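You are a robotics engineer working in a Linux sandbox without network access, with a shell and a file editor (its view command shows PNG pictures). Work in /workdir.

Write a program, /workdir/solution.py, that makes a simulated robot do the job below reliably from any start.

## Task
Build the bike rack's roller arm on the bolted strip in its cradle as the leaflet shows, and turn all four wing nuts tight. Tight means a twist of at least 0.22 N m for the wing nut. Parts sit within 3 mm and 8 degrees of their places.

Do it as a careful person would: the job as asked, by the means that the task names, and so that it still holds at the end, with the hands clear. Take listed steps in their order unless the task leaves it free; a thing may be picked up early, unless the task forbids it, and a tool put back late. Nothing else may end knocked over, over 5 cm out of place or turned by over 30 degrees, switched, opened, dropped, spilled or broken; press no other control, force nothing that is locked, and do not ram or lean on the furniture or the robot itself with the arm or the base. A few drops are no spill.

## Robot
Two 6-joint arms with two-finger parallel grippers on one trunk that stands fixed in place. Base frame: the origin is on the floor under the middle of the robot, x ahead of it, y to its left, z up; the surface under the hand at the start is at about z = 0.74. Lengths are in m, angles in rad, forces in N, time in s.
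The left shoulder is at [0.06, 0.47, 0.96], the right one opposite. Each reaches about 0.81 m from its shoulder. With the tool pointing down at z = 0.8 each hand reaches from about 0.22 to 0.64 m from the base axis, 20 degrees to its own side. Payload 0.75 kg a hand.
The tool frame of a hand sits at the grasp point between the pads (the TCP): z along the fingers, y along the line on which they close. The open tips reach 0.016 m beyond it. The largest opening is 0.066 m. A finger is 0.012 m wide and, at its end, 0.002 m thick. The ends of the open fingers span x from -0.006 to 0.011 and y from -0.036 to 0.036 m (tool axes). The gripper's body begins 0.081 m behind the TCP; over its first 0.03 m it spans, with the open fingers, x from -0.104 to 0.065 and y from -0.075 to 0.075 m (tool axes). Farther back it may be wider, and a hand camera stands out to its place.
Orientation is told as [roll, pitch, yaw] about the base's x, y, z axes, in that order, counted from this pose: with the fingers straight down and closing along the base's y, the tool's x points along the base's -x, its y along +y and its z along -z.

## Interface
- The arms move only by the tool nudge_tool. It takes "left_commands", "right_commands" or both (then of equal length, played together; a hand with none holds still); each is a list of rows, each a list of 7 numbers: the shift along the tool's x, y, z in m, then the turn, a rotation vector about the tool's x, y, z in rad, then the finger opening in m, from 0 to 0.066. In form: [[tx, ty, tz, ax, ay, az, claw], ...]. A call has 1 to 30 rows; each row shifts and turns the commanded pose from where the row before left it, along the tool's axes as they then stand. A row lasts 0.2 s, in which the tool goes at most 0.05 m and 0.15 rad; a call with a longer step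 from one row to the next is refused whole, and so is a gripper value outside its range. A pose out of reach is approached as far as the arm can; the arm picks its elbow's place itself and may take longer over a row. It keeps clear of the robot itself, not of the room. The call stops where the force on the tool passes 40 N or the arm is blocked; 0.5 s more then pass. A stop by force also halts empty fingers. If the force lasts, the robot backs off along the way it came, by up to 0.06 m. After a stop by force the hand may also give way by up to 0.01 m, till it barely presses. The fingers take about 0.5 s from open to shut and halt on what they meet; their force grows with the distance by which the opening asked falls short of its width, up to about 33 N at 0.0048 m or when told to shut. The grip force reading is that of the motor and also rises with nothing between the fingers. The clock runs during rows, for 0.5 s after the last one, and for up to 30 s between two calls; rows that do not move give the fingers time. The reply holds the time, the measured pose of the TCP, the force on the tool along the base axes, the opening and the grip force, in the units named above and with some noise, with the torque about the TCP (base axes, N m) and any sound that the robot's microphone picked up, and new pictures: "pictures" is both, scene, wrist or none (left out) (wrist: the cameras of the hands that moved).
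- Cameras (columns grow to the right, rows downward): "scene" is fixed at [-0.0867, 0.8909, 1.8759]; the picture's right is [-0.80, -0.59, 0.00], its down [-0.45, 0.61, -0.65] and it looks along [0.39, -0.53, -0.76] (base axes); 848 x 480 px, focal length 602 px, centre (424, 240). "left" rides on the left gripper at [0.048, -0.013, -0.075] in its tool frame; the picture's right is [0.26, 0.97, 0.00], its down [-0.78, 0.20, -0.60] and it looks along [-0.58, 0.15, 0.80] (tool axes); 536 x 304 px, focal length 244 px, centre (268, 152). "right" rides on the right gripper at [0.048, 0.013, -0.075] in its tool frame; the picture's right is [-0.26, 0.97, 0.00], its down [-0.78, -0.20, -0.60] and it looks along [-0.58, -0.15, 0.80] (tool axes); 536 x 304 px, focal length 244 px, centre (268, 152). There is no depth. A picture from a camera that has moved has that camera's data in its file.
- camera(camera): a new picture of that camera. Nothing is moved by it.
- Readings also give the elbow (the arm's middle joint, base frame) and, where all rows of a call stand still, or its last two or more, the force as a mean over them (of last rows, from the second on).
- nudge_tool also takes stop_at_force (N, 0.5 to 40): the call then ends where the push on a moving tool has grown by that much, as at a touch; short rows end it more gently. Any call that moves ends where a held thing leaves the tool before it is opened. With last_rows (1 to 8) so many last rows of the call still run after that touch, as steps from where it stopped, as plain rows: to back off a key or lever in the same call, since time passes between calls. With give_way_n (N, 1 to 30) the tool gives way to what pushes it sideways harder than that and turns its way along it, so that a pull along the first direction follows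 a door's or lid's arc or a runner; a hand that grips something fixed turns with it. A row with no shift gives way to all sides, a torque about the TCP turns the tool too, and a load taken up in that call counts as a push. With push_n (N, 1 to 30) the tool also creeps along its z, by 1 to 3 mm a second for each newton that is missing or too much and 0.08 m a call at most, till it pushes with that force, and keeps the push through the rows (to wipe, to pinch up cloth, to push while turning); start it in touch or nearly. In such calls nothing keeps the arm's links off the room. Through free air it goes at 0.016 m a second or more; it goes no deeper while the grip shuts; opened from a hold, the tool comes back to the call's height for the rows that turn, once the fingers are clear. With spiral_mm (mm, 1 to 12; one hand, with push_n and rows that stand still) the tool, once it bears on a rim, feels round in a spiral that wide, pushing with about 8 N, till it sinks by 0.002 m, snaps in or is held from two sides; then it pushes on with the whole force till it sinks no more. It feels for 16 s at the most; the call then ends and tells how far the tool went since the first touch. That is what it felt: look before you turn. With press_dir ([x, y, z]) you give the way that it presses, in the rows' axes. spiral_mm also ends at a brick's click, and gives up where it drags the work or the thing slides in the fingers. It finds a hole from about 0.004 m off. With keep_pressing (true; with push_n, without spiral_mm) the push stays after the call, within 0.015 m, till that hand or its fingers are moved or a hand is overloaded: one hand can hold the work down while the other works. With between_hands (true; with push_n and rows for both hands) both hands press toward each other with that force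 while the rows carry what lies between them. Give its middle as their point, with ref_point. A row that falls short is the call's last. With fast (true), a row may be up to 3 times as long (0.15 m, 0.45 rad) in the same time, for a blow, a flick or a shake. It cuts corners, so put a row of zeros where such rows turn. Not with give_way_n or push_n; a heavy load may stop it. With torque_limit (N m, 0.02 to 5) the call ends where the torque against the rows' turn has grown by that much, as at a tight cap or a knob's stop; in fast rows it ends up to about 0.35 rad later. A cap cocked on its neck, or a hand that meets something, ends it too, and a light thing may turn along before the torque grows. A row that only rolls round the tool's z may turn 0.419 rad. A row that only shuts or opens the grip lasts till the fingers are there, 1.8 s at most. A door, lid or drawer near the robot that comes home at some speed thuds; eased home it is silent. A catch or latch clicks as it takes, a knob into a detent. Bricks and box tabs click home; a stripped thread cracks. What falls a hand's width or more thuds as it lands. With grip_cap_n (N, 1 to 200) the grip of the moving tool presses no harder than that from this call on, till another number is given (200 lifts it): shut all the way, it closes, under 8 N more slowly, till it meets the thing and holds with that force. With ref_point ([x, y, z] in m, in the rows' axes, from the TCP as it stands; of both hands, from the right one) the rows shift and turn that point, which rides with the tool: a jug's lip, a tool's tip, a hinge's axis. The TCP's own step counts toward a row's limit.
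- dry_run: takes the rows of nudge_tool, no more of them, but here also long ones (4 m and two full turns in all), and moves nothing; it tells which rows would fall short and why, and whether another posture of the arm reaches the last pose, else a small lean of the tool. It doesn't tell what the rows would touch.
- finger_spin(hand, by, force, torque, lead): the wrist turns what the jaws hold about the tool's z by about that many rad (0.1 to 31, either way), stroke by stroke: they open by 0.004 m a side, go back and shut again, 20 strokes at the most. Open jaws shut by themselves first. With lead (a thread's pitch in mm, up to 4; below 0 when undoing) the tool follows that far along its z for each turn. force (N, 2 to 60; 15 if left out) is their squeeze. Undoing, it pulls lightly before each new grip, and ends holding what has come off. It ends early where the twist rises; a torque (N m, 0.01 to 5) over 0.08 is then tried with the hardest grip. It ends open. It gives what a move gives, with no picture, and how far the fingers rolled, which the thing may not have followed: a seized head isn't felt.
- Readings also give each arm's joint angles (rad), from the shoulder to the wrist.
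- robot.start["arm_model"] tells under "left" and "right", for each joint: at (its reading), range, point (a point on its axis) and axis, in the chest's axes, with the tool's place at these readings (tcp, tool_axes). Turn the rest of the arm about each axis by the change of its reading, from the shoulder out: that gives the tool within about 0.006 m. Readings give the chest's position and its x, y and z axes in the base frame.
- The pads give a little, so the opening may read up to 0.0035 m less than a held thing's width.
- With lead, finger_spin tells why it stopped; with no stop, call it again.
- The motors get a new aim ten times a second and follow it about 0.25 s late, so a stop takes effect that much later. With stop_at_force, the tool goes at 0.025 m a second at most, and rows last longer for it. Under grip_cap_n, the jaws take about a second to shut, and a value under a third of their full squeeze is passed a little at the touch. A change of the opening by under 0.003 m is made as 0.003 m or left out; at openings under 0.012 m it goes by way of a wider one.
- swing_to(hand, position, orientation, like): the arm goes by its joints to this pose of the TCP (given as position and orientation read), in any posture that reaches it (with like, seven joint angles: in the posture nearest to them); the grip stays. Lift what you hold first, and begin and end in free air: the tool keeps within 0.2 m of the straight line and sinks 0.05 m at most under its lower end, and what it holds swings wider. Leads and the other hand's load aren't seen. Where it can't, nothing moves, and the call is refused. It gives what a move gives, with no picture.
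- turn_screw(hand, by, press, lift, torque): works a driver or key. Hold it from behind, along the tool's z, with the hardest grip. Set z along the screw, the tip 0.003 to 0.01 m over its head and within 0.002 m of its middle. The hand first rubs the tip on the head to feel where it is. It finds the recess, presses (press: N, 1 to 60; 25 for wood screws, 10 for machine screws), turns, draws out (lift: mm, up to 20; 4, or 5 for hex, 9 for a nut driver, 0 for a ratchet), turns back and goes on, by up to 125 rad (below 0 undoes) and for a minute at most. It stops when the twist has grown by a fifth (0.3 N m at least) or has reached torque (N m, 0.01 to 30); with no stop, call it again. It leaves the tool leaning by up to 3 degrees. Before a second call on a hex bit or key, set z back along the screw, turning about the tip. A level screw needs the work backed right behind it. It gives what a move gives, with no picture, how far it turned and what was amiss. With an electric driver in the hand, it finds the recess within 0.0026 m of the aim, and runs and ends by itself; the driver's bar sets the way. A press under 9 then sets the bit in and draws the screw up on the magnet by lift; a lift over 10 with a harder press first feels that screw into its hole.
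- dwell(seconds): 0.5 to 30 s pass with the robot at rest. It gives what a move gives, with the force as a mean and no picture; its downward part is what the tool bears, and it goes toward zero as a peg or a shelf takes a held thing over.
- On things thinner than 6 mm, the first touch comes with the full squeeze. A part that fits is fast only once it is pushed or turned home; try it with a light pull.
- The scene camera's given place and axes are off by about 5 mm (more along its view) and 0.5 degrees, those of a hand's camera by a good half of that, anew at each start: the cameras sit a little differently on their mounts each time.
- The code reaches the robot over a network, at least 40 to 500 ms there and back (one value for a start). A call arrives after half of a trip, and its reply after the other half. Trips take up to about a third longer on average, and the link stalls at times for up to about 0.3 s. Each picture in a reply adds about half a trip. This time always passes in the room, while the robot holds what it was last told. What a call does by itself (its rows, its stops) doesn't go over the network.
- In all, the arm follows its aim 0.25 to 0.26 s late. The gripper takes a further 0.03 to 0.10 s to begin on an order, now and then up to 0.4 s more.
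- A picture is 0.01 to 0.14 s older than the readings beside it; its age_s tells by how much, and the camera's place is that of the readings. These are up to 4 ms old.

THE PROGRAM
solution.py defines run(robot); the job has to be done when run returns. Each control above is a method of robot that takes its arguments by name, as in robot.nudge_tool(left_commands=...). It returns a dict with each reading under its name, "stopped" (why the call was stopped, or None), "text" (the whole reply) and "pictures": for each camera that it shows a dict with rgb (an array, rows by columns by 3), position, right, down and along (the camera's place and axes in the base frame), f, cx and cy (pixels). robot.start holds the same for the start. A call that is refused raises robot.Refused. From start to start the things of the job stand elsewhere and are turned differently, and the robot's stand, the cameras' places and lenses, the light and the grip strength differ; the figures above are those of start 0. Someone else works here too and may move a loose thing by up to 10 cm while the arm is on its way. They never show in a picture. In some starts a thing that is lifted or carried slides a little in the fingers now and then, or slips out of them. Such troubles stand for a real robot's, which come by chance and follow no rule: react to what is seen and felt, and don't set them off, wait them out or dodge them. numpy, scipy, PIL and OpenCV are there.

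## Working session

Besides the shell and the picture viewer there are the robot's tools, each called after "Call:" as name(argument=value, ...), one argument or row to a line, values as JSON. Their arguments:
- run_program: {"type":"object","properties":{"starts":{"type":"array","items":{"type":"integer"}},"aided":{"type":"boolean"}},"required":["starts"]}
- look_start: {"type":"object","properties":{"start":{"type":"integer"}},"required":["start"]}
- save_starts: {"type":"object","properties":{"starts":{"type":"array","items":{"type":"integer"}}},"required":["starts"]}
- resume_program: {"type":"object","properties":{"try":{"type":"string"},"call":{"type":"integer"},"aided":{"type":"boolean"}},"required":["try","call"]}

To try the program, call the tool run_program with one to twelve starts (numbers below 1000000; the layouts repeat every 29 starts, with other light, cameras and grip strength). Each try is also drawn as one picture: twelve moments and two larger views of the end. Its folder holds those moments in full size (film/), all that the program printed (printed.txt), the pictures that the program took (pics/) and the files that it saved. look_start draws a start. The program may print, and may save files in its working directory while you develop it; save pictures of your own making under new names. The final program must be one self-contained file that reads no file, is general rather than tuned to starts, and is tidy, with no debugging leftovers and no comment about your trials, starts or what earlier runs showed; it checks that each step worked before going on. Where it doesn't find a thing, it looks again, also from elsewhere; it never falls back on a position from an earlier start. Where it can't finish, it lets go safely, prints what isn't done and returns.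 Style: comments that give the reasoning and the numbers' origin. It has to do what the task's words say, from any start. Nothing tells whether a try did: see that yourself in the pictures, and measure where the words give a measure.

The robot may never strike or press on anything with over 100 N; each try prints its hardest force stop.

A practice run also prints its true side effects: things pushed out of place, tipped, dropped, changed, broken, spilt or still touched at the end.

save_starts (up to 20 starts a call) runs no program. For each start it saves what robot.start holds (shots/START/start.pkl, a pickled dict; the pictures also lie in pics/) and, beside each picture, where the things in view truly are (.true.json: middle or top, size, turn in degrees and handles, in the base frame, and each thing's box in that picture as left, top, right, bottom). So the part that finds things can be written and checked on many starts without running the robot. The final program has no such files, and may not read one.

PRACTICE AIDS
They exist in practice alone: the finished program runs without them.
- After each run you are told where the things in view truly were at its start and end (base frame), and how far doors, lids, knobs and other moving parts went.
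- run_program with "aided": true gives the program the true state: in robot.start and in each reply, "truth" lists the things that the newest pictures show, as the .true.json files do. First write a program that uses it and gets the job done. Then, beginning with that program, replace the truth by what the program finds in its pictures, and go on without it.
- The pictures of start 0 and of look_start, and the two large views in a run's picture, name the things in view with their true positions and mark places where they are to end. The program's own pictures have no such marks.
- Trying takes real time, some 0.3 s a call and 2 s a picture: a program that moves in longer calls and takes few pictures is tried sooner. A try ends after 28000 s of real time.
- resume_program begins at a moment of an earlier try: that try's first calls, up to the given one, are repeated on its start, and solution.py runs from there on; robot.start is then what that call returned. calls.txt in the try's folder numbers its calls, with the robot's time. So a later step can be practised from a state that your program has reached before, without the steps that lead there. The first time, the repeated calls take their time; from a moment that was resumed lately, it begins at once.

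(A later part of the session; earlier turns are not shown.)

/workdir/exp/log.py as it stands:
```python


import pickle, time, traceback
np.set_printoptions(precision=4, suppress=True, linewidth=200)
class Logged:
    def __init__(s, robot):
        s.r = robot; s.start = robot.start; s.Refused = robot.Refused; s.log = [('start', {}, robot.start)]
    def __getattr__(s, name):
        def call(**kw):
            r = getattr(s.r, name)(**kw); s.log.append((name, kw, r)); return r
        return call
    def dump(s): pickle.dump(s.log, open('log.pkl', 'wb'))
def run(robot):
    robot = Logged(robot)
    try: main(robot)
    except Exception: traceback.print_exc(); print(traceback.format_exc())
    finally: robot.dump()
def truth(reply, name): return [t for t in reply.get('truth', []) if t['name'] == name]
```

```bash
cd /workdir; ls; wc -l src/*.py exp/common.py exp/log.py
```

```text
__pycache__
b.sh
bak
cache
dev.py
exp
mont.py
off.py
par.sh
pics
runs
shots
solution.py
src
start0
t10.py
t11.py
t12.py
t13.py
t14.py
t15.py
t16.py
t17.py
t18.py
t19.py
t20.py
t21.py
t22.py
t23.py
t24.py
t25.py
t26.py
t27.py
t28.py
t29.py
t8.py
t9.py
  121 src/01_base.py
  113 src/02_solid.py
  223 src/03_arm.py
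  125 src/04_view.py
  278 src/05_bench.py
  110 src/06_fit.py
   72 src/07_parts.py
  120 src/08_world.py
  220 src/09_plan.py
  205 src/10_find.py
   86 exp/common.py
   18 exp/log.py
 1691 total
```

```bash
cd /workdir; cat src/01_base.py src/02_solid.py src/03_arm.py
```

```text
"""Builds the bike rack's roller arm on the bolted strip and tightens its four wing nuts."""
import functools

import cv2
import numpy as np
from scipy.optimize import least_squares, minimize
from scipy.spatial import ConvexHull
from scipy.spatial.transform import Rotation

UP = np.array([0.0, 0.0, 1.0])
TOOL_DOWN = np.diag([-1.0, 1.0, -1.0])      # the tool's axes at zero roll, pitch and yaw
OPEN = 0.066


class Trouble(Exception):
    """A step did not work; the text says what was seen or felt."""


# ---------------------------------------------------------------- geometry

def norm(v):
    return np.linalg.norm(v, axis=-1)


def unit(v):
    v = np.asarray(v, float)
    return v / (norm(v)[..., None] + 1e-12)


def dot(a, b):
    return (np.asarray(a) * b).sum(-1)


def angle_between(a, b):
    return np.arccos(np.clip(dot(unit(a), unit(b)), -1, 1))


def wrap(angle, period=2 * np.pi):
    return (angle + period / 2) % period - period / 2


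def heading(angle):
    """The level unit vector(s) at this angle from the base's x."""
    angle = np.asarray(angle, float)
    return np.stack([np.cos(angle), np.sin(angle), 0 * angle], -1)


def turn(vector):
    """Rotation matrices from rotation vectors."""
    vector = np.array(vector, float)
    return Rotation.from_rotvec(vector.reshape(-1, 3)).as_matrix().reshape(vector.shape + (3,))


def turn_vector(matrix):
    return Rotation.from_matrix(matrix.reshape(-1, 3, 3)).as_rotvec().reshape(matrix.shape[:-1])


def about(axis, angle):
    """Rotation matrices about the x (0), y (1) or z (2) axis."""
    angle = np.asarray(angle, float)
    i, j = (axis + 1) % 3, (axis + 2) % 3
    m = np.zeros(angle.shape + (3, 3))
    m[..., axis, axis] = 1
    m[..., i, i] = m[..., j, j] = np.cos(angle)
    m[..., j, i] = np.sin(angle)
    m[..., i, j] = -np.sin(angle)
    return m


def axes(z, y):
    """Right-handed axes with this z, and y as near to the given one as can be."""
    z = unit(z)
    x = unit(np.cross(y, z))
    return np.stack(np.broadcast_arrays(x, np.cross(z, x), z), -1)


def apply(matrix, vector):
    return (matrix @ np.asarray(vector, float)[..., None])[..., 0]


class Pose:
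    """A place p and axes R (columns); both may carry leading array dimensions."""

    def __init__(self, p=(0.0, 0.0, 0.0), R=np.eye(3)):
        self.p, self.R = np.array(p, float), np.array(R, float)

    def __matmul__(self, other):
        return Pose(self.p + apply(self.R, other.p), self.R @ other.R)

    def __getitem__(self, index):
        shape = np.broadcast_shapes(self.p.shape[:-1], self.R.shape[:-2])
        return Pose(np.broadcast_to(self.p, shape + (3,))[index], np.broadcast_to(self.R, shape + (3, 3))[index])

    def inv(self):
        back = np.swapaxes(self.R, -1, -2)
        return Pose(-apply(back, self.p), back)

    def out(self, points):
        """Points given in this pose's axes, told in the parent's."""
        points = np.asarray(points, float)
        return points @ np.swapaxes(self.R, -1, -2) + (self.p[..., None, :] if self.p.ndim > 1 else self.p)

    def into(self, points):
        return (np.asarray(points, float) - self.p) @ self.R

    def shifted(self, shift):
        return Pose(self.p + shift, self.R)

    def turned(self, vector, pivot=None):
        """Turned by a rotation vector of the parent's axes about a point (its own place if none)."""
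        pivot = self.p if pivot is None else np.asarray(pivot, float)
        matrix = turn(vector)
        return Pose(pivot + apply(matrix, self.p - pivot), matrix @ self.R)

    def toward(self, other, share):
        share = np.asarray(share, float)[..., None]
        return Pose(self.p + share * (other.p - self.p), turn(share * turn_vector(other.R @ self.R.T)) @ self.R)

    @property
    def z(self):
        return self.R[..., 2]


# ---------------------------------------------------------------- shapes

class Solid:
    """A convex body: its faces' planes (outward normal and offset) and its edges."""

    def __init__(self, corners):
        self.corners = np.array(corners, float)
        hull = ConvexHull(self.corners)
        self.planes, face = np.unique(np.round(hull.equations, 6) + 0.0, axis=0, return_inverse=True)
        face = face.ravel()
        own, skipped = np.nonzero(face[:, None] < face[hull.neighbors])
        self.edges = self.corners[np.c_[hull.simplices[own, (skipped + 1) % 3], hull.simplices[own, (skipped + 2) % 3]]]
        self.edge_normals = self.planes[np.c_[face[own], face[hull.neighbors[own, skipped]]], :3]

    def gap(self, points):
        """The distance of points from the body (a little too small off its edges; below 0 inside)."""
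        return (points @ self.planes[:, :3].T + self.planes[:, 3]).max(-1)

    def hides(self, eye, points):
        """Whether the body lies between the eye and each point."""
        start = self.planes[:, :3] @ eye + self.planes[:, 3]
        closing = (eye - points) @ self.planes[:, :3].T
        share = start / np.where(closing == 0, 1e-12, closing)
        return np.where(closing >= 0, share, 0).max(1) < np.where(closing < 0, share, 1).min(1).clip(None, 1)

    def along_edges(self, spacing):
        """Points along all edges, with each one's edge."""
        counts = np.maximum(np.round(norm(self.edges[:, 1] - self.edges[:, 0]) / spacing), 1).astype(int)
        edge = np.repeat(np.arange(len(counts)), counts)
        share = np.concatenate([(np.arange(n) + 0.5) / n for n in counts])[:, None]
        return self.edges[edge, 0] * (1 - share) + self.edges[edge, 1] * share, edge

    def skin(self, spacing):
        """Points all over the surface."""
        low, high = self.corners.min(0), self.corners.max(0)
        grid = np.stack(np.meshgrid(*[np.linspace(a, b, int((b - a) / spacing) + 2) for a, b in zip(low, high)]), -1).reshape(-1, 3)
        depth = grid @ self.planes[:, :3].T + self.planes[:, 3]
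        on_faces = grid - depth.max(1, keepdims=True) * self.planes[depth.argmax(1), :3]
        on_faces = on_faces[(np.abs(depth.max(1)) < spacing / 2) & (self.gap(on_faces) < 1e-5)]
        points = np.vstack([self.corners, self.along_edges(spacing)[0], on_faces])
        return points[np.unique(np.round(points / (0.7 * spacing)), axis=0, return_index=True)[1]]




def box(x, y, z):
    """A box from its three ranges."""
    return Solid([[a, b, c] for a in x for b in y for c in z])


def prism(radius, foot, top, sides=24, at=(0.0, 0.0)):
    """An upright prism. With many sides it stands for a cylinder; otherwise `radius` is that of its flats."""
    ring = heading((np.arange(sides) + 0.5) * 2 * np.pi / sides) * radius / np.cos(np.pi / sides) ** (1 if sides < 12 else 0.5)
    return Solid(np.vstack([ring + [*at, foot], ring + [*at, top]]))


class Shape:
    """Convex solids, and the mouths of holes (middle, radius, +1 facing up or -1 down), with points on all their edges."""

    def __init__(self, solids, holes=(), spacing=0.002, within=np.inf):
        self.solids, rows = list(solids), []
        for solid, step in zip(solids, np.broadcast_to(spacing, len(solids))):
            points, edge = solid.along_edges(step)
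            rows.append(np.dstack([points, unit(solid.edges[edge, 1] - solid.edges[edge, 0]),
                                   solid.edge_normals[edge, 0], solid.edge_normals[edge, 1]]))
        ring = heading(np.arange(16) * np.pi / 8)
        for middle, radius, facing in holes:
            rows.append(np.dstack([middle + radius * ring, np.cross(UP, ring)] + 2 * [0 * ring + facing * UP]))
        rows = np.vstack(rows)
        self.points, self.along, self.normal_a, self.normal_b = np.moveaxis(rows[norm(rows[..., 0]) < within], -1, 0)
        cosine = dot(self.normal_a, self.normal_b)
        self.hole = cosine > 0.9999
        self.sharp = self.hole | (cosine < 0.5)
        self.corners = np.vstack([solid.corners for solid in self.solids])
        self.radius = norm(self.corners).max()

    def contour(self, eye):
        """The edge points that show from an eye: outlines, and sharp edges between two faces in view."""
        sight = unit(eye - self.points)
        a, b = dot(sight, self.normal_a), dot(sight, self.normal_b)
        shown = np.flatnonzero(((a > 0) != (b > 0)) | (self.sharp & (np.minimum(a, b) > 0.15)))
        if len(self.solids) > 1:
            lifted = self.points[shown] + 0.0002 * (self.normal_a + self.normal_b)[shown]
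            shown = shown[~np.any([solid.hides(eye, lifted) for solid in self.solids], 0)]
        return shown


class Body:
    """A shape at a pose."""

    def __init__(self, shape, pose):
        self.shape, self.pose = shape, pose

    def hides(self, eye, points):
        eye, points = self.pose.into(eye), self.pose.into(points)
        ray = unit(points - eye)
        if len(points) == 0 or norm(np.cross(ray, eye)).min() > self.shape.radius:
            return np.zeros(len(points), bool)
        return np.any([solid.hides(eye, points) for solid in self.shape.solids], 0)

    def gap(self, points, cap):
        """Distances of points from the body, up to a cap."""
        gap = np.full(len(points), float(cap))
        corners = self.pose.out(self.shape.corners)
        near = np.flatnonzero(points[:, 2] < corners[:, 2].max() + cap)
        near = near[((points[near] > corners.min(0) - cap) & (points[near] < corners.max(0) + cap)).all(1)]
        local = self.pose.into(points[near])
        for solid in self.shape.solids if len(near) else ():
            gap[near] = np.minimum(gap[near], solid.gap(local))
        return gap


# ---------------------------------------------------------------- the arms

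LINK_TO_TOOL = np.array([[0.0, 0, 1], [0, 1, 0], [-1, 0, 0]])
# Joints: azimuth, shoulder, elbow, forearm roll, wrist pitch, spin. Plans keep inside these limits:
# the arm model's ranges less a margin, the elbow short of straight, the wrist off its singular pose.
JOINT_LOW = np.array([-2.0, -1.1, 0.52, -2.2, 0.25, -2.85])
JOINT_HIGH = np.array([2.0, 1.17, 2.85, 2.2, 2.1, 2.85])
# A joint stands still until its motor's torque passes its friction. FRICTION (N m) is a little less
# than that torque as the readings show it; the shoulder's grows with the wrist's reach (N m per m,
# sinking and rising). GIVE (rad per N m) is the lag of a joint behind its aim.
FRICTION = np.array([0.2, 0.0, 0.7, 0.06, 0.15, 0.025])
SHOULDER_FRICTION = (2.0, 4.3)
GIVE = np.array([0.004, 0.007, 0.004, 0.02, 0.012, 0.035])
# What the motors' readings don't show, with its expected size: joint offsets (6), sag of shoulder,
# elbow, forearm roll and wrist per metre of lever (4), the shoulder's place (3), and the camera's
# turn (3) and shift (3) on its mount.
ERROR_SIZE = np.array([0.03, 0.03, 0.03, 0.07, 0.07, 0.08, 0.02, 0.02, 0.08, 0.08,
                       0.002, 0.001, 0.005, 0.005, 0.005, 0.005, 0.0022, 0.0018, 0.003])


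def joint_room(q):
    return np.minimum(q - JOINT_LOW, JOINT_HIGH - q).min(-1)


class Arm:
    """One arm: its kinematics, its latest readings, and moves to true (calibrated) tool poses."""

    def __init__(self, robot, side):
        self.robot, self.side = robot, side
        self.sign = 1 if side == "left" else -1
        model = robot.start["arm_model"][side]
        point = np.array(model["point"])
        self.shoulder = point[1] + robot.start["chest position"]
        upper = point[3] - point[1]
        self.upper, self.fore = norm(upper), norm(point[5] - point[3])
        self.hand = norm(model["tcp"] - point[5])
        self.bend = np.arctan2(np.copysign(norm(upper[:2]), upper[0]), upper[2]) - model["at"][1]
        self.error = np.zeros(len(ERROR_SIZE))
        self.opening = OPEN
        self.held = None                # the part in the fingers, with its pose in the tool's axes
        self.read(robot.start)
        self.mount = self.reading.inv() @ camera_pose(robot.start["pictures"][side])

    def chain(self, q):
        """The tool's pose, and each joint's axis and a point on it."""
        azimuth, lift, elbow, roll, pitch, spin = np.moveaxis(q, -1, 0)
        base = about(2, azimuth)
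        fore = base @ about(1, lift + elbow - np.pi / 2)
        rolled = fore @ about(0, roll)
        hand = rolled @ about(1, pitch)
        mid = self.shoulder + self.upper * (base @ about(1, lift + self.bend))[..., 2]
        wrist = mid + self.fore * fore[..., 0]
        tool = Pose(wrist + self.hand * hand[..., 0], hand @ about(0, spin) @ LINK_TO_TOOL)
        top = 0 * mid + self.shoulder
        return (tool, np.stack([base[..., 2], base[..., 1], base[..., 1], fore[..., 0], rolled[..., 1], hand[..., 0]], -2),
                np.stack([top, top, mid, wrist, wrist, wrist], -2))

    def forward(self, q):
        return self.chain(q)[0]

    def inverse(self, pose):
        """Joint angles with the elbow up; a pose out of reach gives a straight elbow."""
        w = pose.p - self.hand * pose.z - self.shoulder
        far, azimuth = norm(w), np.arctan2(w[..., 1], w[..., 0])
        fold = np.arccos(np.clip((far ** 2 - self.upper ** 2 - self.fore ** 2) / (2 * self.upper * self.fore), -1, 1))
        lift = (np.arctan2(norm(w[..., :2]), w[..., 2]) - self.bend
                - np.arctan2(self.fore * np.sin(fold), self.upper + self.fore * np.cos(fold)))
        elbow = fold + self.bend
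        fore = about(2, azimuth) @ about(1, lift + elbow - np.pi / 2)
        m = np.swapaxes(fore, -1, -2) @ pose.R @ LINK_TO_TOOL.T
        return np.stack([azimuth, lift, elbow, np.arctan2(m[..., 1, 0], -m[..., 2, 0]),
                         np.arccos(np.clip(m[..., 0, 0], -1, 1)), np.arctan2(m[..., 0, 1], m[..., 0, 2])], -1)

    def joint_error(self, q, error):
        tool, axis, point = self.chain(q)
        # The weight of the hand acts about 0.12 m behind the TCP.
        lever = dot(np.cross((tool.p - 0.12 * tool.z)[..., None, :] - point, -UP), axis)
        sag = lever[..., 1:5] * error[..., 6:10]
        return error[..., :6] + np.pad(sag, [(0, 0)] * (sag.ndim - 1) + [(1, 1)])

    def true_pose(self, q, error=None):
        """Where the tool really is when the motors read q."""
        error = self.error if error is None else error
        return self.forward(q + self.joint_error(q, error)).shifted(error[..., 10:13])

    def true_mount(self, error=None):
        error = self.error if error is None else error
        return Pose(self.mount.p + error[..., 16:19], self.mount.R @ turn(error[..., 13:16]))

    def motors_for(self, pose):
        q = self.inverse(pose.shifted(-self.error[10:13]))
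        return q - self.joint_error(q, self.error)

    def room(self, pose):
        """How far (rad) the nearest joint is inside its limits at this pose; below 0: out of reach."""
        return joint_room(self.inverse(pose) - self.error[:6])

    def read(self, reply):
        get = lambda name: np.array(reply[f"{self.side}_{name}"], float)
        self.reply = reply
        self.reading = Pose(get("position"), Rotation.from_euler("xyz", get("orientation")).as_matrix() @ TOOL_DOWN)
        self.q = self.inverse(self.reading)
        self.force, self.torque = get("force"), get("wrist_torque")
        self.width, self.squeeze = float(get("width")), float(get("grasp_force"))
        return reply

    @property
    def pose(self):
        return self.true_pose(self.q)

    def motor_torques(self):
        """The torque left in each motor beyond the weight: the force reading belongs to the three
        joints that carry the wrist, the torque reading to the wrist's own."""
        _, axis, point = self.chain(self.q)
        return np.r_[np.cross(axis[:3], point[3] - point[:3]) @ self.force, axis[3:] @ self.torque]

    def aims(self, path):
        """Aims for a path of motor angles: each joint is led by what its friction takes up."""
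        held, lead, last, out = self.motor_torques(), np.zeros(6), self.q, []
        for q in path:
            way, friction = np.sign(q - last), FRICTION.copy()
            reach = norm(self.chain(q)[2][3, :2] - self.shoulder[:2])
            friction[1] = reach * SHOULDER_FRICTION[int(way[1] < 0)]
            moves = np.abs(q - last) > 0.001
            lead = np.where(moves, way * GIVE * np.maximum(friction + way * held, 0), lead)
            last = np.where(moves, q, last)
            out.append(q + lead)
        return self.forward(np.array(out))

    def rows_to(self, aims):
        rows, last = [], self.reading
        for k in range(len(aims.p)):
            step = last.inv() @ aims[k]
            count = int(max(norm(step.p) / 0.048, norm(turn_vector(step.R)) / 0.145)) + 1
            for i in range(count):
                small = Pose().toward(step, i / count).inv() @ Pose().toward(step, (i + 1) / count)
                rows.append([*small.p, *turn_vector(small.R), self.opening])
            last = aims[k]
        return rows

    def still(self, count):
        return [[0.0] * 6 + [self.opening]] * count

    def send(self, rows, **options):
        """Plays rows, 30 to a call, and tells why they stopped (None if they ran to their end)."""
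        for k in range(0, len(rows), 30):
            part = [[float(v) for v in row] for row in rows[k:k + 30]]
            self.read(self.robot.nudge_tool(**{self.side + "_commands": part}, **options))
            if self.reply["stopped"]:
                break
        return self.reply["stopped"]

    def line_path(self, goal, step):
        here = self.pose
        count = int(max(norm(goal.p - here.p) / step, norm(turn_vector(goal.R @ here.R.T)) / 0.11)) + 1
        return self.motors_for(here.toward(goal, np.arange(1, count + 1) / count))

    def line(self, goal, step=0.025, rest=0, **options):
        """A straight move of the tool, `step` metres to a row."""
        return self.send(self.rows_to(self.aims(self.line_path(goal, step))) + self.still(rest), **options)

    def joint_path(self, start, end):
        dense = self.forward(start + np.linspace(0, 1, 11)[:, None] * (end - start))
        span = max(norm(np.diff(dense.p, axis=0)).max() / 0.04,
                   norm(turn_vector(dense.R[1:] @ np.swapaxes(dense.R[:-1], 1, 2))).max() / 0.13)
        count = int(10 * span) + 1
        return start + np.arange(1, count + 1)[:, None] / count * (end - start)

    def follow(self, path):
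        return self.send(self.rows_to(self.aims(path)))

    def swing(self, goal):
        """A move straight in the joints, which never runs into a joint's limit on the way."""
        return self.follow(self.joint_path(self.q, self.motors_for(goal)))

    def settle(self, goal, tolerance=0.0007, tries=7):
        """Creeps up on a pose until the readings agree with it; tells what error is left."""
        for _ in range(tries):
            here = self.pose
            off = max(norm(goal.p - here.p), 0.1 * norm(turn_vector(goal.R @ here.R.T)))
            if off < tolerance:
                break
            self.line(goal, rest=2)
        return off

    def creep(self, goal, way, tolerance=0.0007):
        """Comes up to a pose along `way` in short steps, each of which also corrects the error across it.
        Joints that keep their direction follow within 0.6 mm, whereas one that reverses lags by millimetres."""
        for _ in range(16):
            off = goal.p - self.pose.p
            ahead = off @ way
            across = norm(off - ahead * way)
            if ahead < 0.0008 and across < tolerance:
                break
            if ahead < -0.0015:
                left = 0.005
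            else:
                left = max(0.5 * ahead - 0.001, min(1.5 * across, ahead - 0.001) if across > tolerance else 0, 0)
            self.line(goal.shifted(-left * way), step=0.008)
        return across

    def press(self, way, distance, most=0.006, step=0.002):
        """Moves on blindly until it has gone the distance or lags `most` behind; the soft arm presses with
        about 0.6 N for each millimetre of lag. Tells how far it went."""
        start, asked = self.pose.p, 0.0
        while True:
            gone = (self.pose.p - start) @ way
            if gone > distance - 0.0005 or asked - gone > most:
                return gone
            more = min(step, distance - gone + 0.0005)
            asked += more
            if self.line(self.pose.shifted(more * way), step=0.006):
                return (self.pose.p - start) @ way

    def grip(self, opening, **options):
        self.opening = float(np.clip(opening, 0, OPEN))
        return self.send(self.still(1), **options)


def camera_pose(picture):
    return Pose(picture["position"], axes(picture["along"], picture["down"]))
```

```bash
cd /workdir; cat src/04_view.py src/05_bench.py
```

```text
# ---------------------------------------------------------------- pictures

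def finger_hulls(width):
    """Two convex bodies for each finger (blade and knuckle) in the tool's axes, as the hand camera shows them."""
    blade = [[0.008, 0.0, 0.016], [-0.0016, 0.0, 0.016], [0.008, 0.0028, 0.016], [-0.0016, 0.0028, 0.016],
             [0.019, 0.006, -0.04], [0.019, 0.028, -0.04], [0.019, 0.009, -0.07], [0.019, 0.028, -0.07],
             [-0.033, 0.009, -0.07], [-0.033, 0.03, -0.07]]
    ring = np.arange(12) * np.pi / 6
    knuckle = [[0.0145 + 0.0122 * np.cos(a), y, -0.05 + 0.0122 * np.sin(a)] for a in ring for y in (0.007, 0.033)]
    knuckle += [[0.018, 0.007, -0.08], [0.018, 0.033, -0.08]]
    return [(np.array(body) + [0, width / 2, 0]) * [1, side, 1] for side in (1, -1) for body in (blade, knuckle)]


def fingertip_lines(width):
    """Points on the three straight edges that outline each fingertip in the hand camera (tool axes, measured
    in pictures), with the outward normals and the edges' directions."""
    near, far = np.array([0.008, width / 2, 0.0157]), np.array([-0.0016, width / 2, 0.0157])
    lines = [(near, far - near, (0.2, 0.8), [0, -0.5, 1]),
             (far, [-0.36, 0.1, -1], (0.002, 0.02), [-1, -1, 0]),
             (near + [0, 0.0028, 0], [0.2, 0.446, -1], (0.002, 0.015), [1, 1, 0])]
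    rows = np.array([[start + share * np.array(way), normal, unit(way)]
                     for start, way, span, normal in lines for share in np.linspace(*span, 8)])
    return np.moveaxis(np.vstack([rows, rows * [1, -1, 1]]), 1, 0)


def sample(image, uv, outside=0.0):
    """An image's values between its pixels."""
    uv = np.asarray(uv, np.float32)
    flat = uv.reshape(-1, 2)
    rows = -(-len(flat) // 1024)
    grid = np.full((max(rows, 1) * 1024, 2), -9, np.float32)
    grid[:len(flat)] = np.clip(flat, -9, 9999)
    got = cv2.remap(image, grid.reshape(-1, 1024, 2), None, cv2.INTER_LINEAR,
                    borderMode=cv2.BORDER_CONSTANT, borderValue=(outside,) * 4)
    return got.reshape((-1,) + image.shape[2:])[:len(flat)].reshape(uv.shape[:-1] + image.shape[2:])


def blur(image, sigma):
    return cv2.GaussianBlur(image.astype(np.float32), (0, 0), sigma)


def ramp(x, low, high):
    return np.clip((x - low) / (high - low), 0, 1)


def grown(mask, pixels):
    size = 2 * pixels + 1
    return cv2.dilate(mask.astype(np.uint8), cv2.getStructuringElement(cv2.MORPH_ELLIPSE, (size, size))) > 0


class View:
    """A hand camera's picture with the arm's readings beside it."""

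    def __init__(self, arm, picture):
        self.arm, self.width = arm, arm.width
        self.q = arm.inverse(camera_pose(picture) @ arm.mount.inv())
        self.rgb = np.asarray(picture["rgb"])[..., :3]
        self.f = picture["f"]
        self.centre = np.array([picture["cx"], picture["cy"]]) - 0.5
        self.play = np.zeros(6)         # this picture's own small turn and shift of the tool (joint play)
        self.update()
        self.free = self.fingerless()
        self.smooth = blur(self.rgb, 0.7)
        self.blue, self.green, self.light = self.tints()

    def update(self):
        self.tool = self.arm.true_pose(self.q).turned(self.play[:3]).shifted(self.play[3:])
        self.camera = self.tool @ self.arm.true_mount()

    def project(self, points, camera=None):
        local = (camera or self.camera).into(points)
        return self.centre + self.f * local[..., :2] / np.maximum(local[..., 2:], 1e-4)

    def rays(self, uv):
        uv = np.asarray(uv, float)
        return np.concatenate([(uv - self.centre) / self.f, np.ones(uv.shape[:-1] + (1,))], -1) @ self.camera.R.T

    def at_height(self, uv, z):
        ray = self.rays(uv)
        return self.camera.p + ray * (z - self.camera.p[2]) / np.minimum(ray[..., 2:], -1e-3)

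    def outline(self, points):
        """The mask of a convex body."""
        mask = np.zeros(self.rgb.shape[:2], np.uint8)
        points = np.asarray(points)
        points = points[self.camera.into(points)[:, 2] > 0.004]
        if len(points) > 2:
            hull = cv2.convexHull(np.round(np.clip(self.project(points), -9e3, 9e3) * 8).astype(np.int32))
            cv2.fillConvexPoly(mask, hull, 1, cv2.LINE_8, 3)
        return mask > 0

    def covers(self, body):
        return np.any([self.outline(body.pose.out(solid.corners)) for solid in body.shape.solids], 0)

    def fingerless(self):
        """1 where no finger can be in the way; the margin covers the camera's play on its mount."""
        fingers = np.any([self.outline(self.tool.out(hull)) for hull in finger_hulls(self.width)], 0)
        dark = blur(self.rgb[..., 1], 1.0) < 0.45 * np.median(self.rgb[..., 1][~fingers])
        return (~grown(grown(fingers, 2) | (grown(fingers, 12) & dark), 2)).astype(np.float32)

    def tints(self):
        """Log colour ratios against the table's wood, which takes out exposure and colour cast."""
        log = np.log(blur(self.rgb, 0.8) + 3)
        blue, green, light = log[..., 2] - log[..., 0], log[..., 1] - log[..., 0], log[..., 1]
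        wood = (self.free > 0) & (blue > -1.3) & (blue < -0.45) & (green > -0.5) & (light > 3.5)
        if wood.sum() < 200:
            wood = self.free > 0
        wood &= blue < np.percentile(blue[wood], 25) + 0.15
        blue, green, light = (x - np.median(x[wood]) for x in (blue, green, light))
        # Along the table's own grain and shading, green rises by 0.42 of blue.
        return blue, green - 0.42 * blue, light

    def slate(self):
        return ramp(self.blue, 0.45, 0.75) * ramp(-self.light, -0.35, -0.15)

    def pale(self):
        return ramp(self.light, 0.22, 0.4) * ramp(self.blue, 0.14, 0.27) * ramp(-self.blue, -0.72, -0.6)


def look(arm):
    """A picture with the arm at rest."""
    arm.send(arm.still(1), pictures="wrist")
    return View(arm, arm.reply["pictures"][arm.side])


# ---------------------------------------------------------------- the bench and the calibration

# Sizes as measured in pictures. Heights count from a table at 0.74; its true height goes into the
# calibration. Each fixture has its own axes, y along the strips.
TABLE, BOARD_TOP, STRIP_TOP, BOLT_TOP = 0.74, 0.749, 0.779, 0.879
STRIP = np.array([0.0381, 0.5334, 0.015])
BOLT_Y = np.array([0.2415, 0.0, -0.07, -0.2415])
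CRADLE, SPARE, LEFT_BOARD, RIGHT_BOARD = range(4)          # SPARE: the top strip on its rest
PEGS = np.array([[x, y, 0.763] for x in (-0.105, -0.035, 0.035, 0.105) for y in (-0.033, 0.033)])


def block(fixture, kind, x, y, size_x, size_y, foot, top):
    return fixture, kind, np.array([x, y, (foot + top) / 2]), np.array([size_x, size_y, top - foot]) / 2


BLOCKS = ([block(CRADLE, "strip", 0, 0, *STRIP[:2], 0.764, STRIP_TOP),
           block(CRADLE, "plate", 0, 0, 0.075, 0.58, TABLE, 0.758),
           block(SPARE, "strip", 0, 0, *STRIP[:2], 0.761, 0.776),
           block(SPARE, "stop", 0, 0, 0.05, 0.3, TABLE, 0.746),
           block(LEFT_BOARD, "plate", 0, 0, 0.28, 0.125, TABLE, BOARD_TOP),
           block(RIGHT_BOARD, "plate", 0, 0, 0.28, 0.125, TABLE, BOARD_TOP)]
          + [block(CRADLE, "stop", 0, y, 0.05, 0.016, 0.758, 0.78) for y in (-0.276, 0.276)]
          + [block(CRADLE, "stop", x, y, 0.014, 0.05, 0.758, 0.78) for x in (-0.027, 0.027) for y in (-0.165, 0.165)]
          + [block(SPARE, "stop", 0, y, 0.044, 0.02, 0.746, 0.761) for y in (-0.135, 0.135)]
          + [block(CRADLE, "bolt", 0, y, 0.008, 0.008, STRIP_TOP, BOLT_TOP) for y in BOLT_Y])
PLAY_SIZE = np.array([0.002, 0.002, 0.002, 0.0006, 0.0006, 0.0008])


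def rim(half, spacing):
    """Points round a box's top, with the level normal that points outward."""
    points, normals = [], []
    for k in (0, 1):
        count = max(2, int(2 * half[1 - k] / spacing))
        for side in (-1, 1):
            normal = side * np.eye(3)[k]
            along = ((np.arange(count) + 0.5) / count * 2 - 1)[:, None] * np.eye(3)[1 - k]
            points.append((normal + along + UP) * half)
            normals.append(np.tile(normal, (count, 1)))
    return np.vstack(points), np.vstack(normals)


def find_edges(view, image, points, normals, alongs, reach, fingers=False):
    """Seeks, within `reach` pixels across each model edge, where the image falls fastest on the way out.
    Gives the pixels found, the picture's normals there, and the steps relative to the bright side (0: not seen)."""
    uv = view.project(points)
    tangent = unit(view.project(points + 1e-4 * alongs) - uv)
    across = tangent[:, ::-1] * [1, -1]
    across *= np.sign(dot(view.project(points + 1e-4 * normals) - uv, across))[:, None]
    offsets = np.arange(-reach - 1, reach + 1.01, 0.5)
    line = uv[:, None] + across[:, None] * offsets[:, None]
    profile = sum(sample(image, line + k * tangent[:, None]) for k in (-1, 0, 1))
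    fall = (profile[:, :-4] - profile[:, 4:]) / (np.abs(profile).max(1, keepdims=True) + 3)
    best = fall.argmax(1)
    inner = np.clip(best, 1, fall.shape[1] - 2)
    a, b, c = (fall[np.arange(len(fall)), inner + k] for k in (-1, 0, 1))
    offset = offsets[inner + 2] + 0.25 * np.clip((a - c) / (a - 2 * b + c - 1e-9), -1, 1)
    seen = (best == inner) & (fingers | (sample(view.free, line).min(1) > 0.99))
    return uv + across * offset[:, None], across, b * seen


def fit_mount(arm, views):
    """Sets the camera's place on its mount so that the fingertips appear where the pictures show them.
    Gives these six numbers and their information matrix."""
    for reach in (12, 6, 2):
        found = []
        for view in views:
            view.update()
            local, normal, along = fingertip_lines(view.width)
            uv, across, step = find_edges(view, -blur(view.rgb[..., 1], 0.7), view.tool.out(local),
                                          normal @ view.tool.R.T, along @ view.tool.R.T, reach, fingers=True)
            found.append(np.c_[local, uv, across][step > 0.15])
        found = np.vstack(found)

        def misses(mount):
            error = np.r_[arm.error[:13], mount]
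            pixels = dot(views[0].project(found[:, :3], arm.true_mount(error)) - found[:, 3:5], found[:, 5:])
            return np.r_[pixels / 0.25, mount / ERROR_SIZE[13:] * len(views) ** 0.5]

        fit = least_squares(misses, arm.error[13:], loss="soft_l1", x_scale=ERROR_SIZE[13:])
        arm.error[13:] = fit.x
    # All views show the same fingers, so together they count as one picture.
    return fit.x, fit.jac.T @ fit.jac / len(views)


def best_rectangle(evidence, step, size, yaws):
    """The place (in cells) and yaw at which a rectangle holds the most evidence, with the least just outside."""
    reach = int((norm(size) / 2 + 0.02) / step)
    cells = np.stack(np.meshgrid(*[np.arange(-reach, reach + 1) * step] * 2, indexing="ij"), -1)
    best = (-np.inf, None, None)
    for yaw in yaws:
        beyond = (np.abs(cells @ about(2, yaw)[:2, :2]) - np.array(size) / 2).max(-1)
        kernel = np.where(beyond < 0, 1.0, np.where(beyond < 0.016, -0.7, 0.0)).astype(np.float32)
        score = cv2.filter2D(evidence, -1, kernel / (beyond < 0).sum(), borderType=cv2.BORDER_CONSTANT)
        if score.max() > best[0]:
            best = (score.max(), np.array(np.unravel_index(score.argmax(), score.shape)), yaw)
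    return best


class Bench:
    """Where the fixtures stand, found together with the arms' errors from the fixtures' edges."""

    def __init__(self, arms):
        self.arms = arms
        self.places = np.zeros((4, 3))                  # x, y and yaw of each fixture
        self.bleed = np.zeros((len(arms), 2))           # pixels by which pale and slate edges seem to lie outward
        self.blocks = list(BLOCKS)
        self.mounts = {}                                # each arm's camera mount as the fingertips tell it

    def frame(self, fixture):
        x, y, yaw = self.places[fixture]
        return Pose((x, y, 0), about(2, yaw))

    def bolt(self, index, z=BOLT_TOP):
        return self.frame(CRADLE).out([0, BOLT_Y[index], z])

    def first_hit(self, eye, points):
        """The share of the way from the eye to each point at which a fixture is met (inf: none)."""
        hit = np.full(len(points), np.inf)
        for fixture, _, centre, half in self.blocks:
            frame = self.frame(fixture)
            start = frame.into(eye) - centre
            way = frame.into(points) - centre - start + 1e-12
            a, b = (-half - start) / way, (half - start) / way
            enter, leave = np.minimum(a, b).max(1), np.maximum(a, b).min(1)
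            hit = np.where((enter < leave) & (enter > 0), np.minimum(hit, enter), hit)
        return hit

    def edges(self, view, reach, fixtures):
        """Measures the strips' tops against their darker ground, and the slate plates' outlines against the table."""
        found = []
        eye = view.camera.p
        for fixture, kind, centre, half in self.blocks:
            if fixture not in fixtures or kind not in ("strip", "plate"):
                continue
            frame = self.frame(fixture)
            local, normal = rim(half, 0.005)
            local, normal = local + centre, normal @ frame.R.T
            if kind == "plate":             # where its side faces the camera, the outline is the plate's foot
                local[dot(eye - frame.out(local), normal) > 0, 2] = TABLE
            points = frame.out(local)
            clear = (self.first_hit(eye, points + 0.002 * normal) > (0.995 if kind == "strip" else 1.0)) \
                & (self.first_hit(eye, points) > 0.995) & (norm(points - eye) < 0.6)
            if kind == "plate":
                ground = eye + (points + 0.002 * normal - eye) * ((TABLE - eye[2]) / (points[:, 2:] - eye[2]))
                clear &= self.first_hit(eye, ground) > 1
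            if not clear.any():
                continue
            local, normal, points = local[clear], normal[clear], points[clear]
            image = blur(view.rgb[..., 2], 0.7) if kind == "strip" else -blur(view.rgb[..., 0], 0.7)
            uv, across, step = find_edges(view, image, points, normal, np.cross(normal, UP), reach)
            inside, outside = uv - 2.5 * across, uv + 2.5 * across
            if kind == "strip":
                good = sample(view.light, inside) > sample(view.light, outside) + 0.1
                good &= sample(view.blue, inside) > 0.15
            else:
                good = (sample(view.blue, inside) > 0.35) & (sample(view.blue, outside) < 0.35)
            good &= step > 0.08
            count = good.sum()
            found.append(np.c_[np.full(count, fixture), np.full(count, kind == "plate"), local[good], uv[good], across[good]])
        return np.vstack(found) if found else np.zeros((0, 9))

    def misfit(self, view, edges):
        """Each edge's error in pixels, and its slopes against the view's play and the shared unknowns."""
        fixture, slate = edges[:, 0].astype(int), edges[:, 1].astype(int)
        arm, index, count = view.arm, self.arms.index(view.arm), len(ERROR_SIZE)
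        lever = apply(about(2, self.places[fixture, 2]), edges[:, 2:5])
        points = lever + self.places[fixture] * [1, 1, 0]
        across, local = edges[:, 7:], view.camera.into(points)
        error = dot(view.project(points) - edges[:, 5:7], across) + self.bleed[index, slate]
        slope = (np.c_[across, -dot(across, local[:, :2]) / local[:, 2]] * view.f / local[:, 2:]) @ view.camera.R.T
        by_play = -np.c_[np.cross(points - view.tool.p, slope), slope]
        trial = arm.error + np.vstack([np.zeros(count), 1e-6 * np.eye(count)])
        cameras = arm.true_pose(view.q, trial) @ arm.true_mount(trial)
        twist = np.c_[turn_vector(cameras.R[1:] @ cameras.R[0].T), cameras.p[1:] - cameras.p[0]] / 1e-6
        shared = np.zeros((len(edges), len(self.arms) * (count + 2) + 12))
        rows, first = np.arange(len(edges)), index * (count + 2)
        shared[:, first:first + count] = -np.c_[np.cross(points - view.camera.p, slope), slope] @ twist.T
        shared[rows, first + count + slate] = 1
        for k, column in enumerate([slope[:, 0], slope[:, 1], np.cross(lever, slope)[:, 2]]):
            shared[rows, 3 * fixture + k - 12] = column
        return error, by_play, shared

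    def adjust(self, views, reaches, fixtures=range(4), arms=True, moved=range(4)):
        """Robust least squares over the edges, sought anew within each reach. It fits each view's play,
        the places of the fixtures in `moved` and, with `arms`, the arms' errors. Gives the share of edges that fit."""
        count = len(ERROR_SIZE)
        prior = np.r_[np.tile(np.r_[ERROR_SIZE, 0.5, 0.5], len(self.arms)), np.tile([0.05, 0.05, 0.2], 4)] ** -2.0
        free = np.r_[np.full(len(prior) - 12, arms), np.repeat([k in moved for k in range(4)], 3)]
        for reach in reaches:
            found = [self.edges(view, reach, fixtures) for view in views]
            for _ in range(3):
                now = np.r_[np.c_[[arm.error for arm in self.arms], self.bleed].ravel(), np.zeros(12)]
                matrix, pull, kept, errors = np.diag(prior), -prior * now, [], []
                for arm, (mount, information) in self.mounts.items():
                    part = self.arms.index(arm) * (count + 2) + np.arange(13, 19)
                    matrix[np.ix_(part, part)] = information
                    pull[part] = information @ (mount - arm.error[13:])
                for view, edges in zip(views, found):
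                    error, by_play, shared = self.misfit(view, edges)
                    # Neighbouring edge points err alike, so each counts as no better than 0.8 pixel.
                    scale = max(0.5, reach / 4)
                    weight = 1 / (1 + (error / scale) ** 2) / max(0.8, scale) ** 2
                    own = np.linalg.inv(by_play.T * weight @ by_play + np.diag(PLAY_SIZE ** -2))
                    own_pull = -by_play.T @ (weight * error) - view.play / PLAY_SIZE ** 2
                    link = shared.T * weight @ by_play
                    matrix += shared.T * weight @ shared - link @ own @ link.T
                    pull += -shared.T @ (weight * error) - link @ own @ own_pull
                    kept.append((own, own_pull, link))
                    errors.append(error)
                step = np.zeros(len(prior))
                step[free] = np.linalg.solve(matrix[np.ix_(free, free)], pull[free])
                self.places += step[-12:].reshape(4, 3)
                for k, (arm, change) in enumerate(zip(self.arms, step[:-12].reshape(-1, count + 2))):
                    arm.error = arm.error + change[:count]
                    self.bleed[k] += change[count:]
                for view, (own, own_pull, link) in zip(views, kept):
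                    view.play = view.play + own @ (own_pull - link.T @ step)
                    view.update()
        errors = np.concatenate(errors)
        return (np.abs(errors) < 0.8).sum() / max(len(errors), 1)

    @staticmethod
    def rough_wrist(arm, views):
        """A first guess at the wrist's three offsets: those at which all views put the slate plates in one place."""
        grid = np.stack(np.meshgrid(np.arange(0.24, 0.72, 0.008), arm.sign * np.arange(-0.2, 0.7, 0.008), 0.75), -1).reshape(-1, 3)
        for sigma in (8, 3):
            layers = [np.dstack([blur(v.slate() * v.free, sigma) / (blur(v.free, sigma) + 1e-3), v.free]) for v in views]

            def discord(offsets):
                arm.error[3:6] = offsets
                for view in views:
                    view.update()
                value, weight = np.array([sample(layer, v.project(grid)) for v, layer in zip(views, layers)]).T
                mean = (value * weight).sum(1, keepdims=True) / (weight.sum(1, keepdims=True) + 1e-6)
                pairs = weight * (weight.sum(1, keepdims=True) > 1.5)
                return (pairs * (value - mean) ** 2).sum() / ((pairs * value ** 2).sum() + 1e-6)

            start = arm.error[3:6].copy()
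            discord(minimize(discord, start, method="Nelder-Mead",
                             options=dict(initial_simplex=start + sigma / 160 * np.eye(4, 3), xatol=1e-3, fatol=1e-4)).x)

    def locate(self, views):
        """Finds the fixtures in a map of the table pieced together from the views."""
        step, corner = 0.004, np.array([0.15, -0.85])
        cells = np.stack(np.meshgrid(np.arange(180), np.arange(425), indexing="ij"), -1) * step + corner

        def mosaic(tint, z):
            points = np.dstack([cells, np.full(cells.shape[:2], z)])
            total = weights = 0
            for view in views:
                uv = view.project(points)
                weight = sample(view.free, uv) * (0.4 / norm(points - view.camera.p)) ** 4
                total, weights = total + weight * sample(tint(view), uv), weights + weight
            return (total / (weights + 0.02)).astype(np.float32)

        def take(evidence, size, yaws):
            score, cell, yaw = best_rectangle(evidence, step, size, yaws)
            if score < 0.2:
                raise Trouble("a strip or a peg board is not to be seen")
            place = np.r_[cell * step + corner, yaw]
            return place, (np.abs((cells - place[:2]) @ about(2, yaw)[:2, :2]) - np.array(size) / 2).max(-1)

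        pale, slate = mosaic(View.pale, 0.778), mosaic(View.slate, 0.75)
        pale[np.abs(cells[..., 1]) > 0.62] = 0          # both hands have to reach the strips
        strips = []
        for _ in range(2):
            place, beyond = take(pale, STRIP[:2], np.arange(-0.4, 0.41, 0.015))
            strips.append((slate[(beyond > 0) & (beyond < 0.02)].mean(), place, beyond))
            pale[beyond < 0.015] = 0
        strips.sort(key=lambda strip: -strip[0])        # the bolted strip has its cradle all round it
        for fixture, (_, place, beyond) in zip((CRADLE, SPARE), strips):
            self.places[fixture] = place
            slate[beyond < 0.025] = 0
        for fixture, side in ((LEFT_BOARD, 1), (RIGHT_BOARD, -1)):
            own_side = side * (cells[..., 1] - self.places[CRADLE, 1]) > 0.1
            self.places[fixture] = take(slate * own_side, (0.28, 0.125), np.arange(-0.6, 0.61, 0.03))[0]
```

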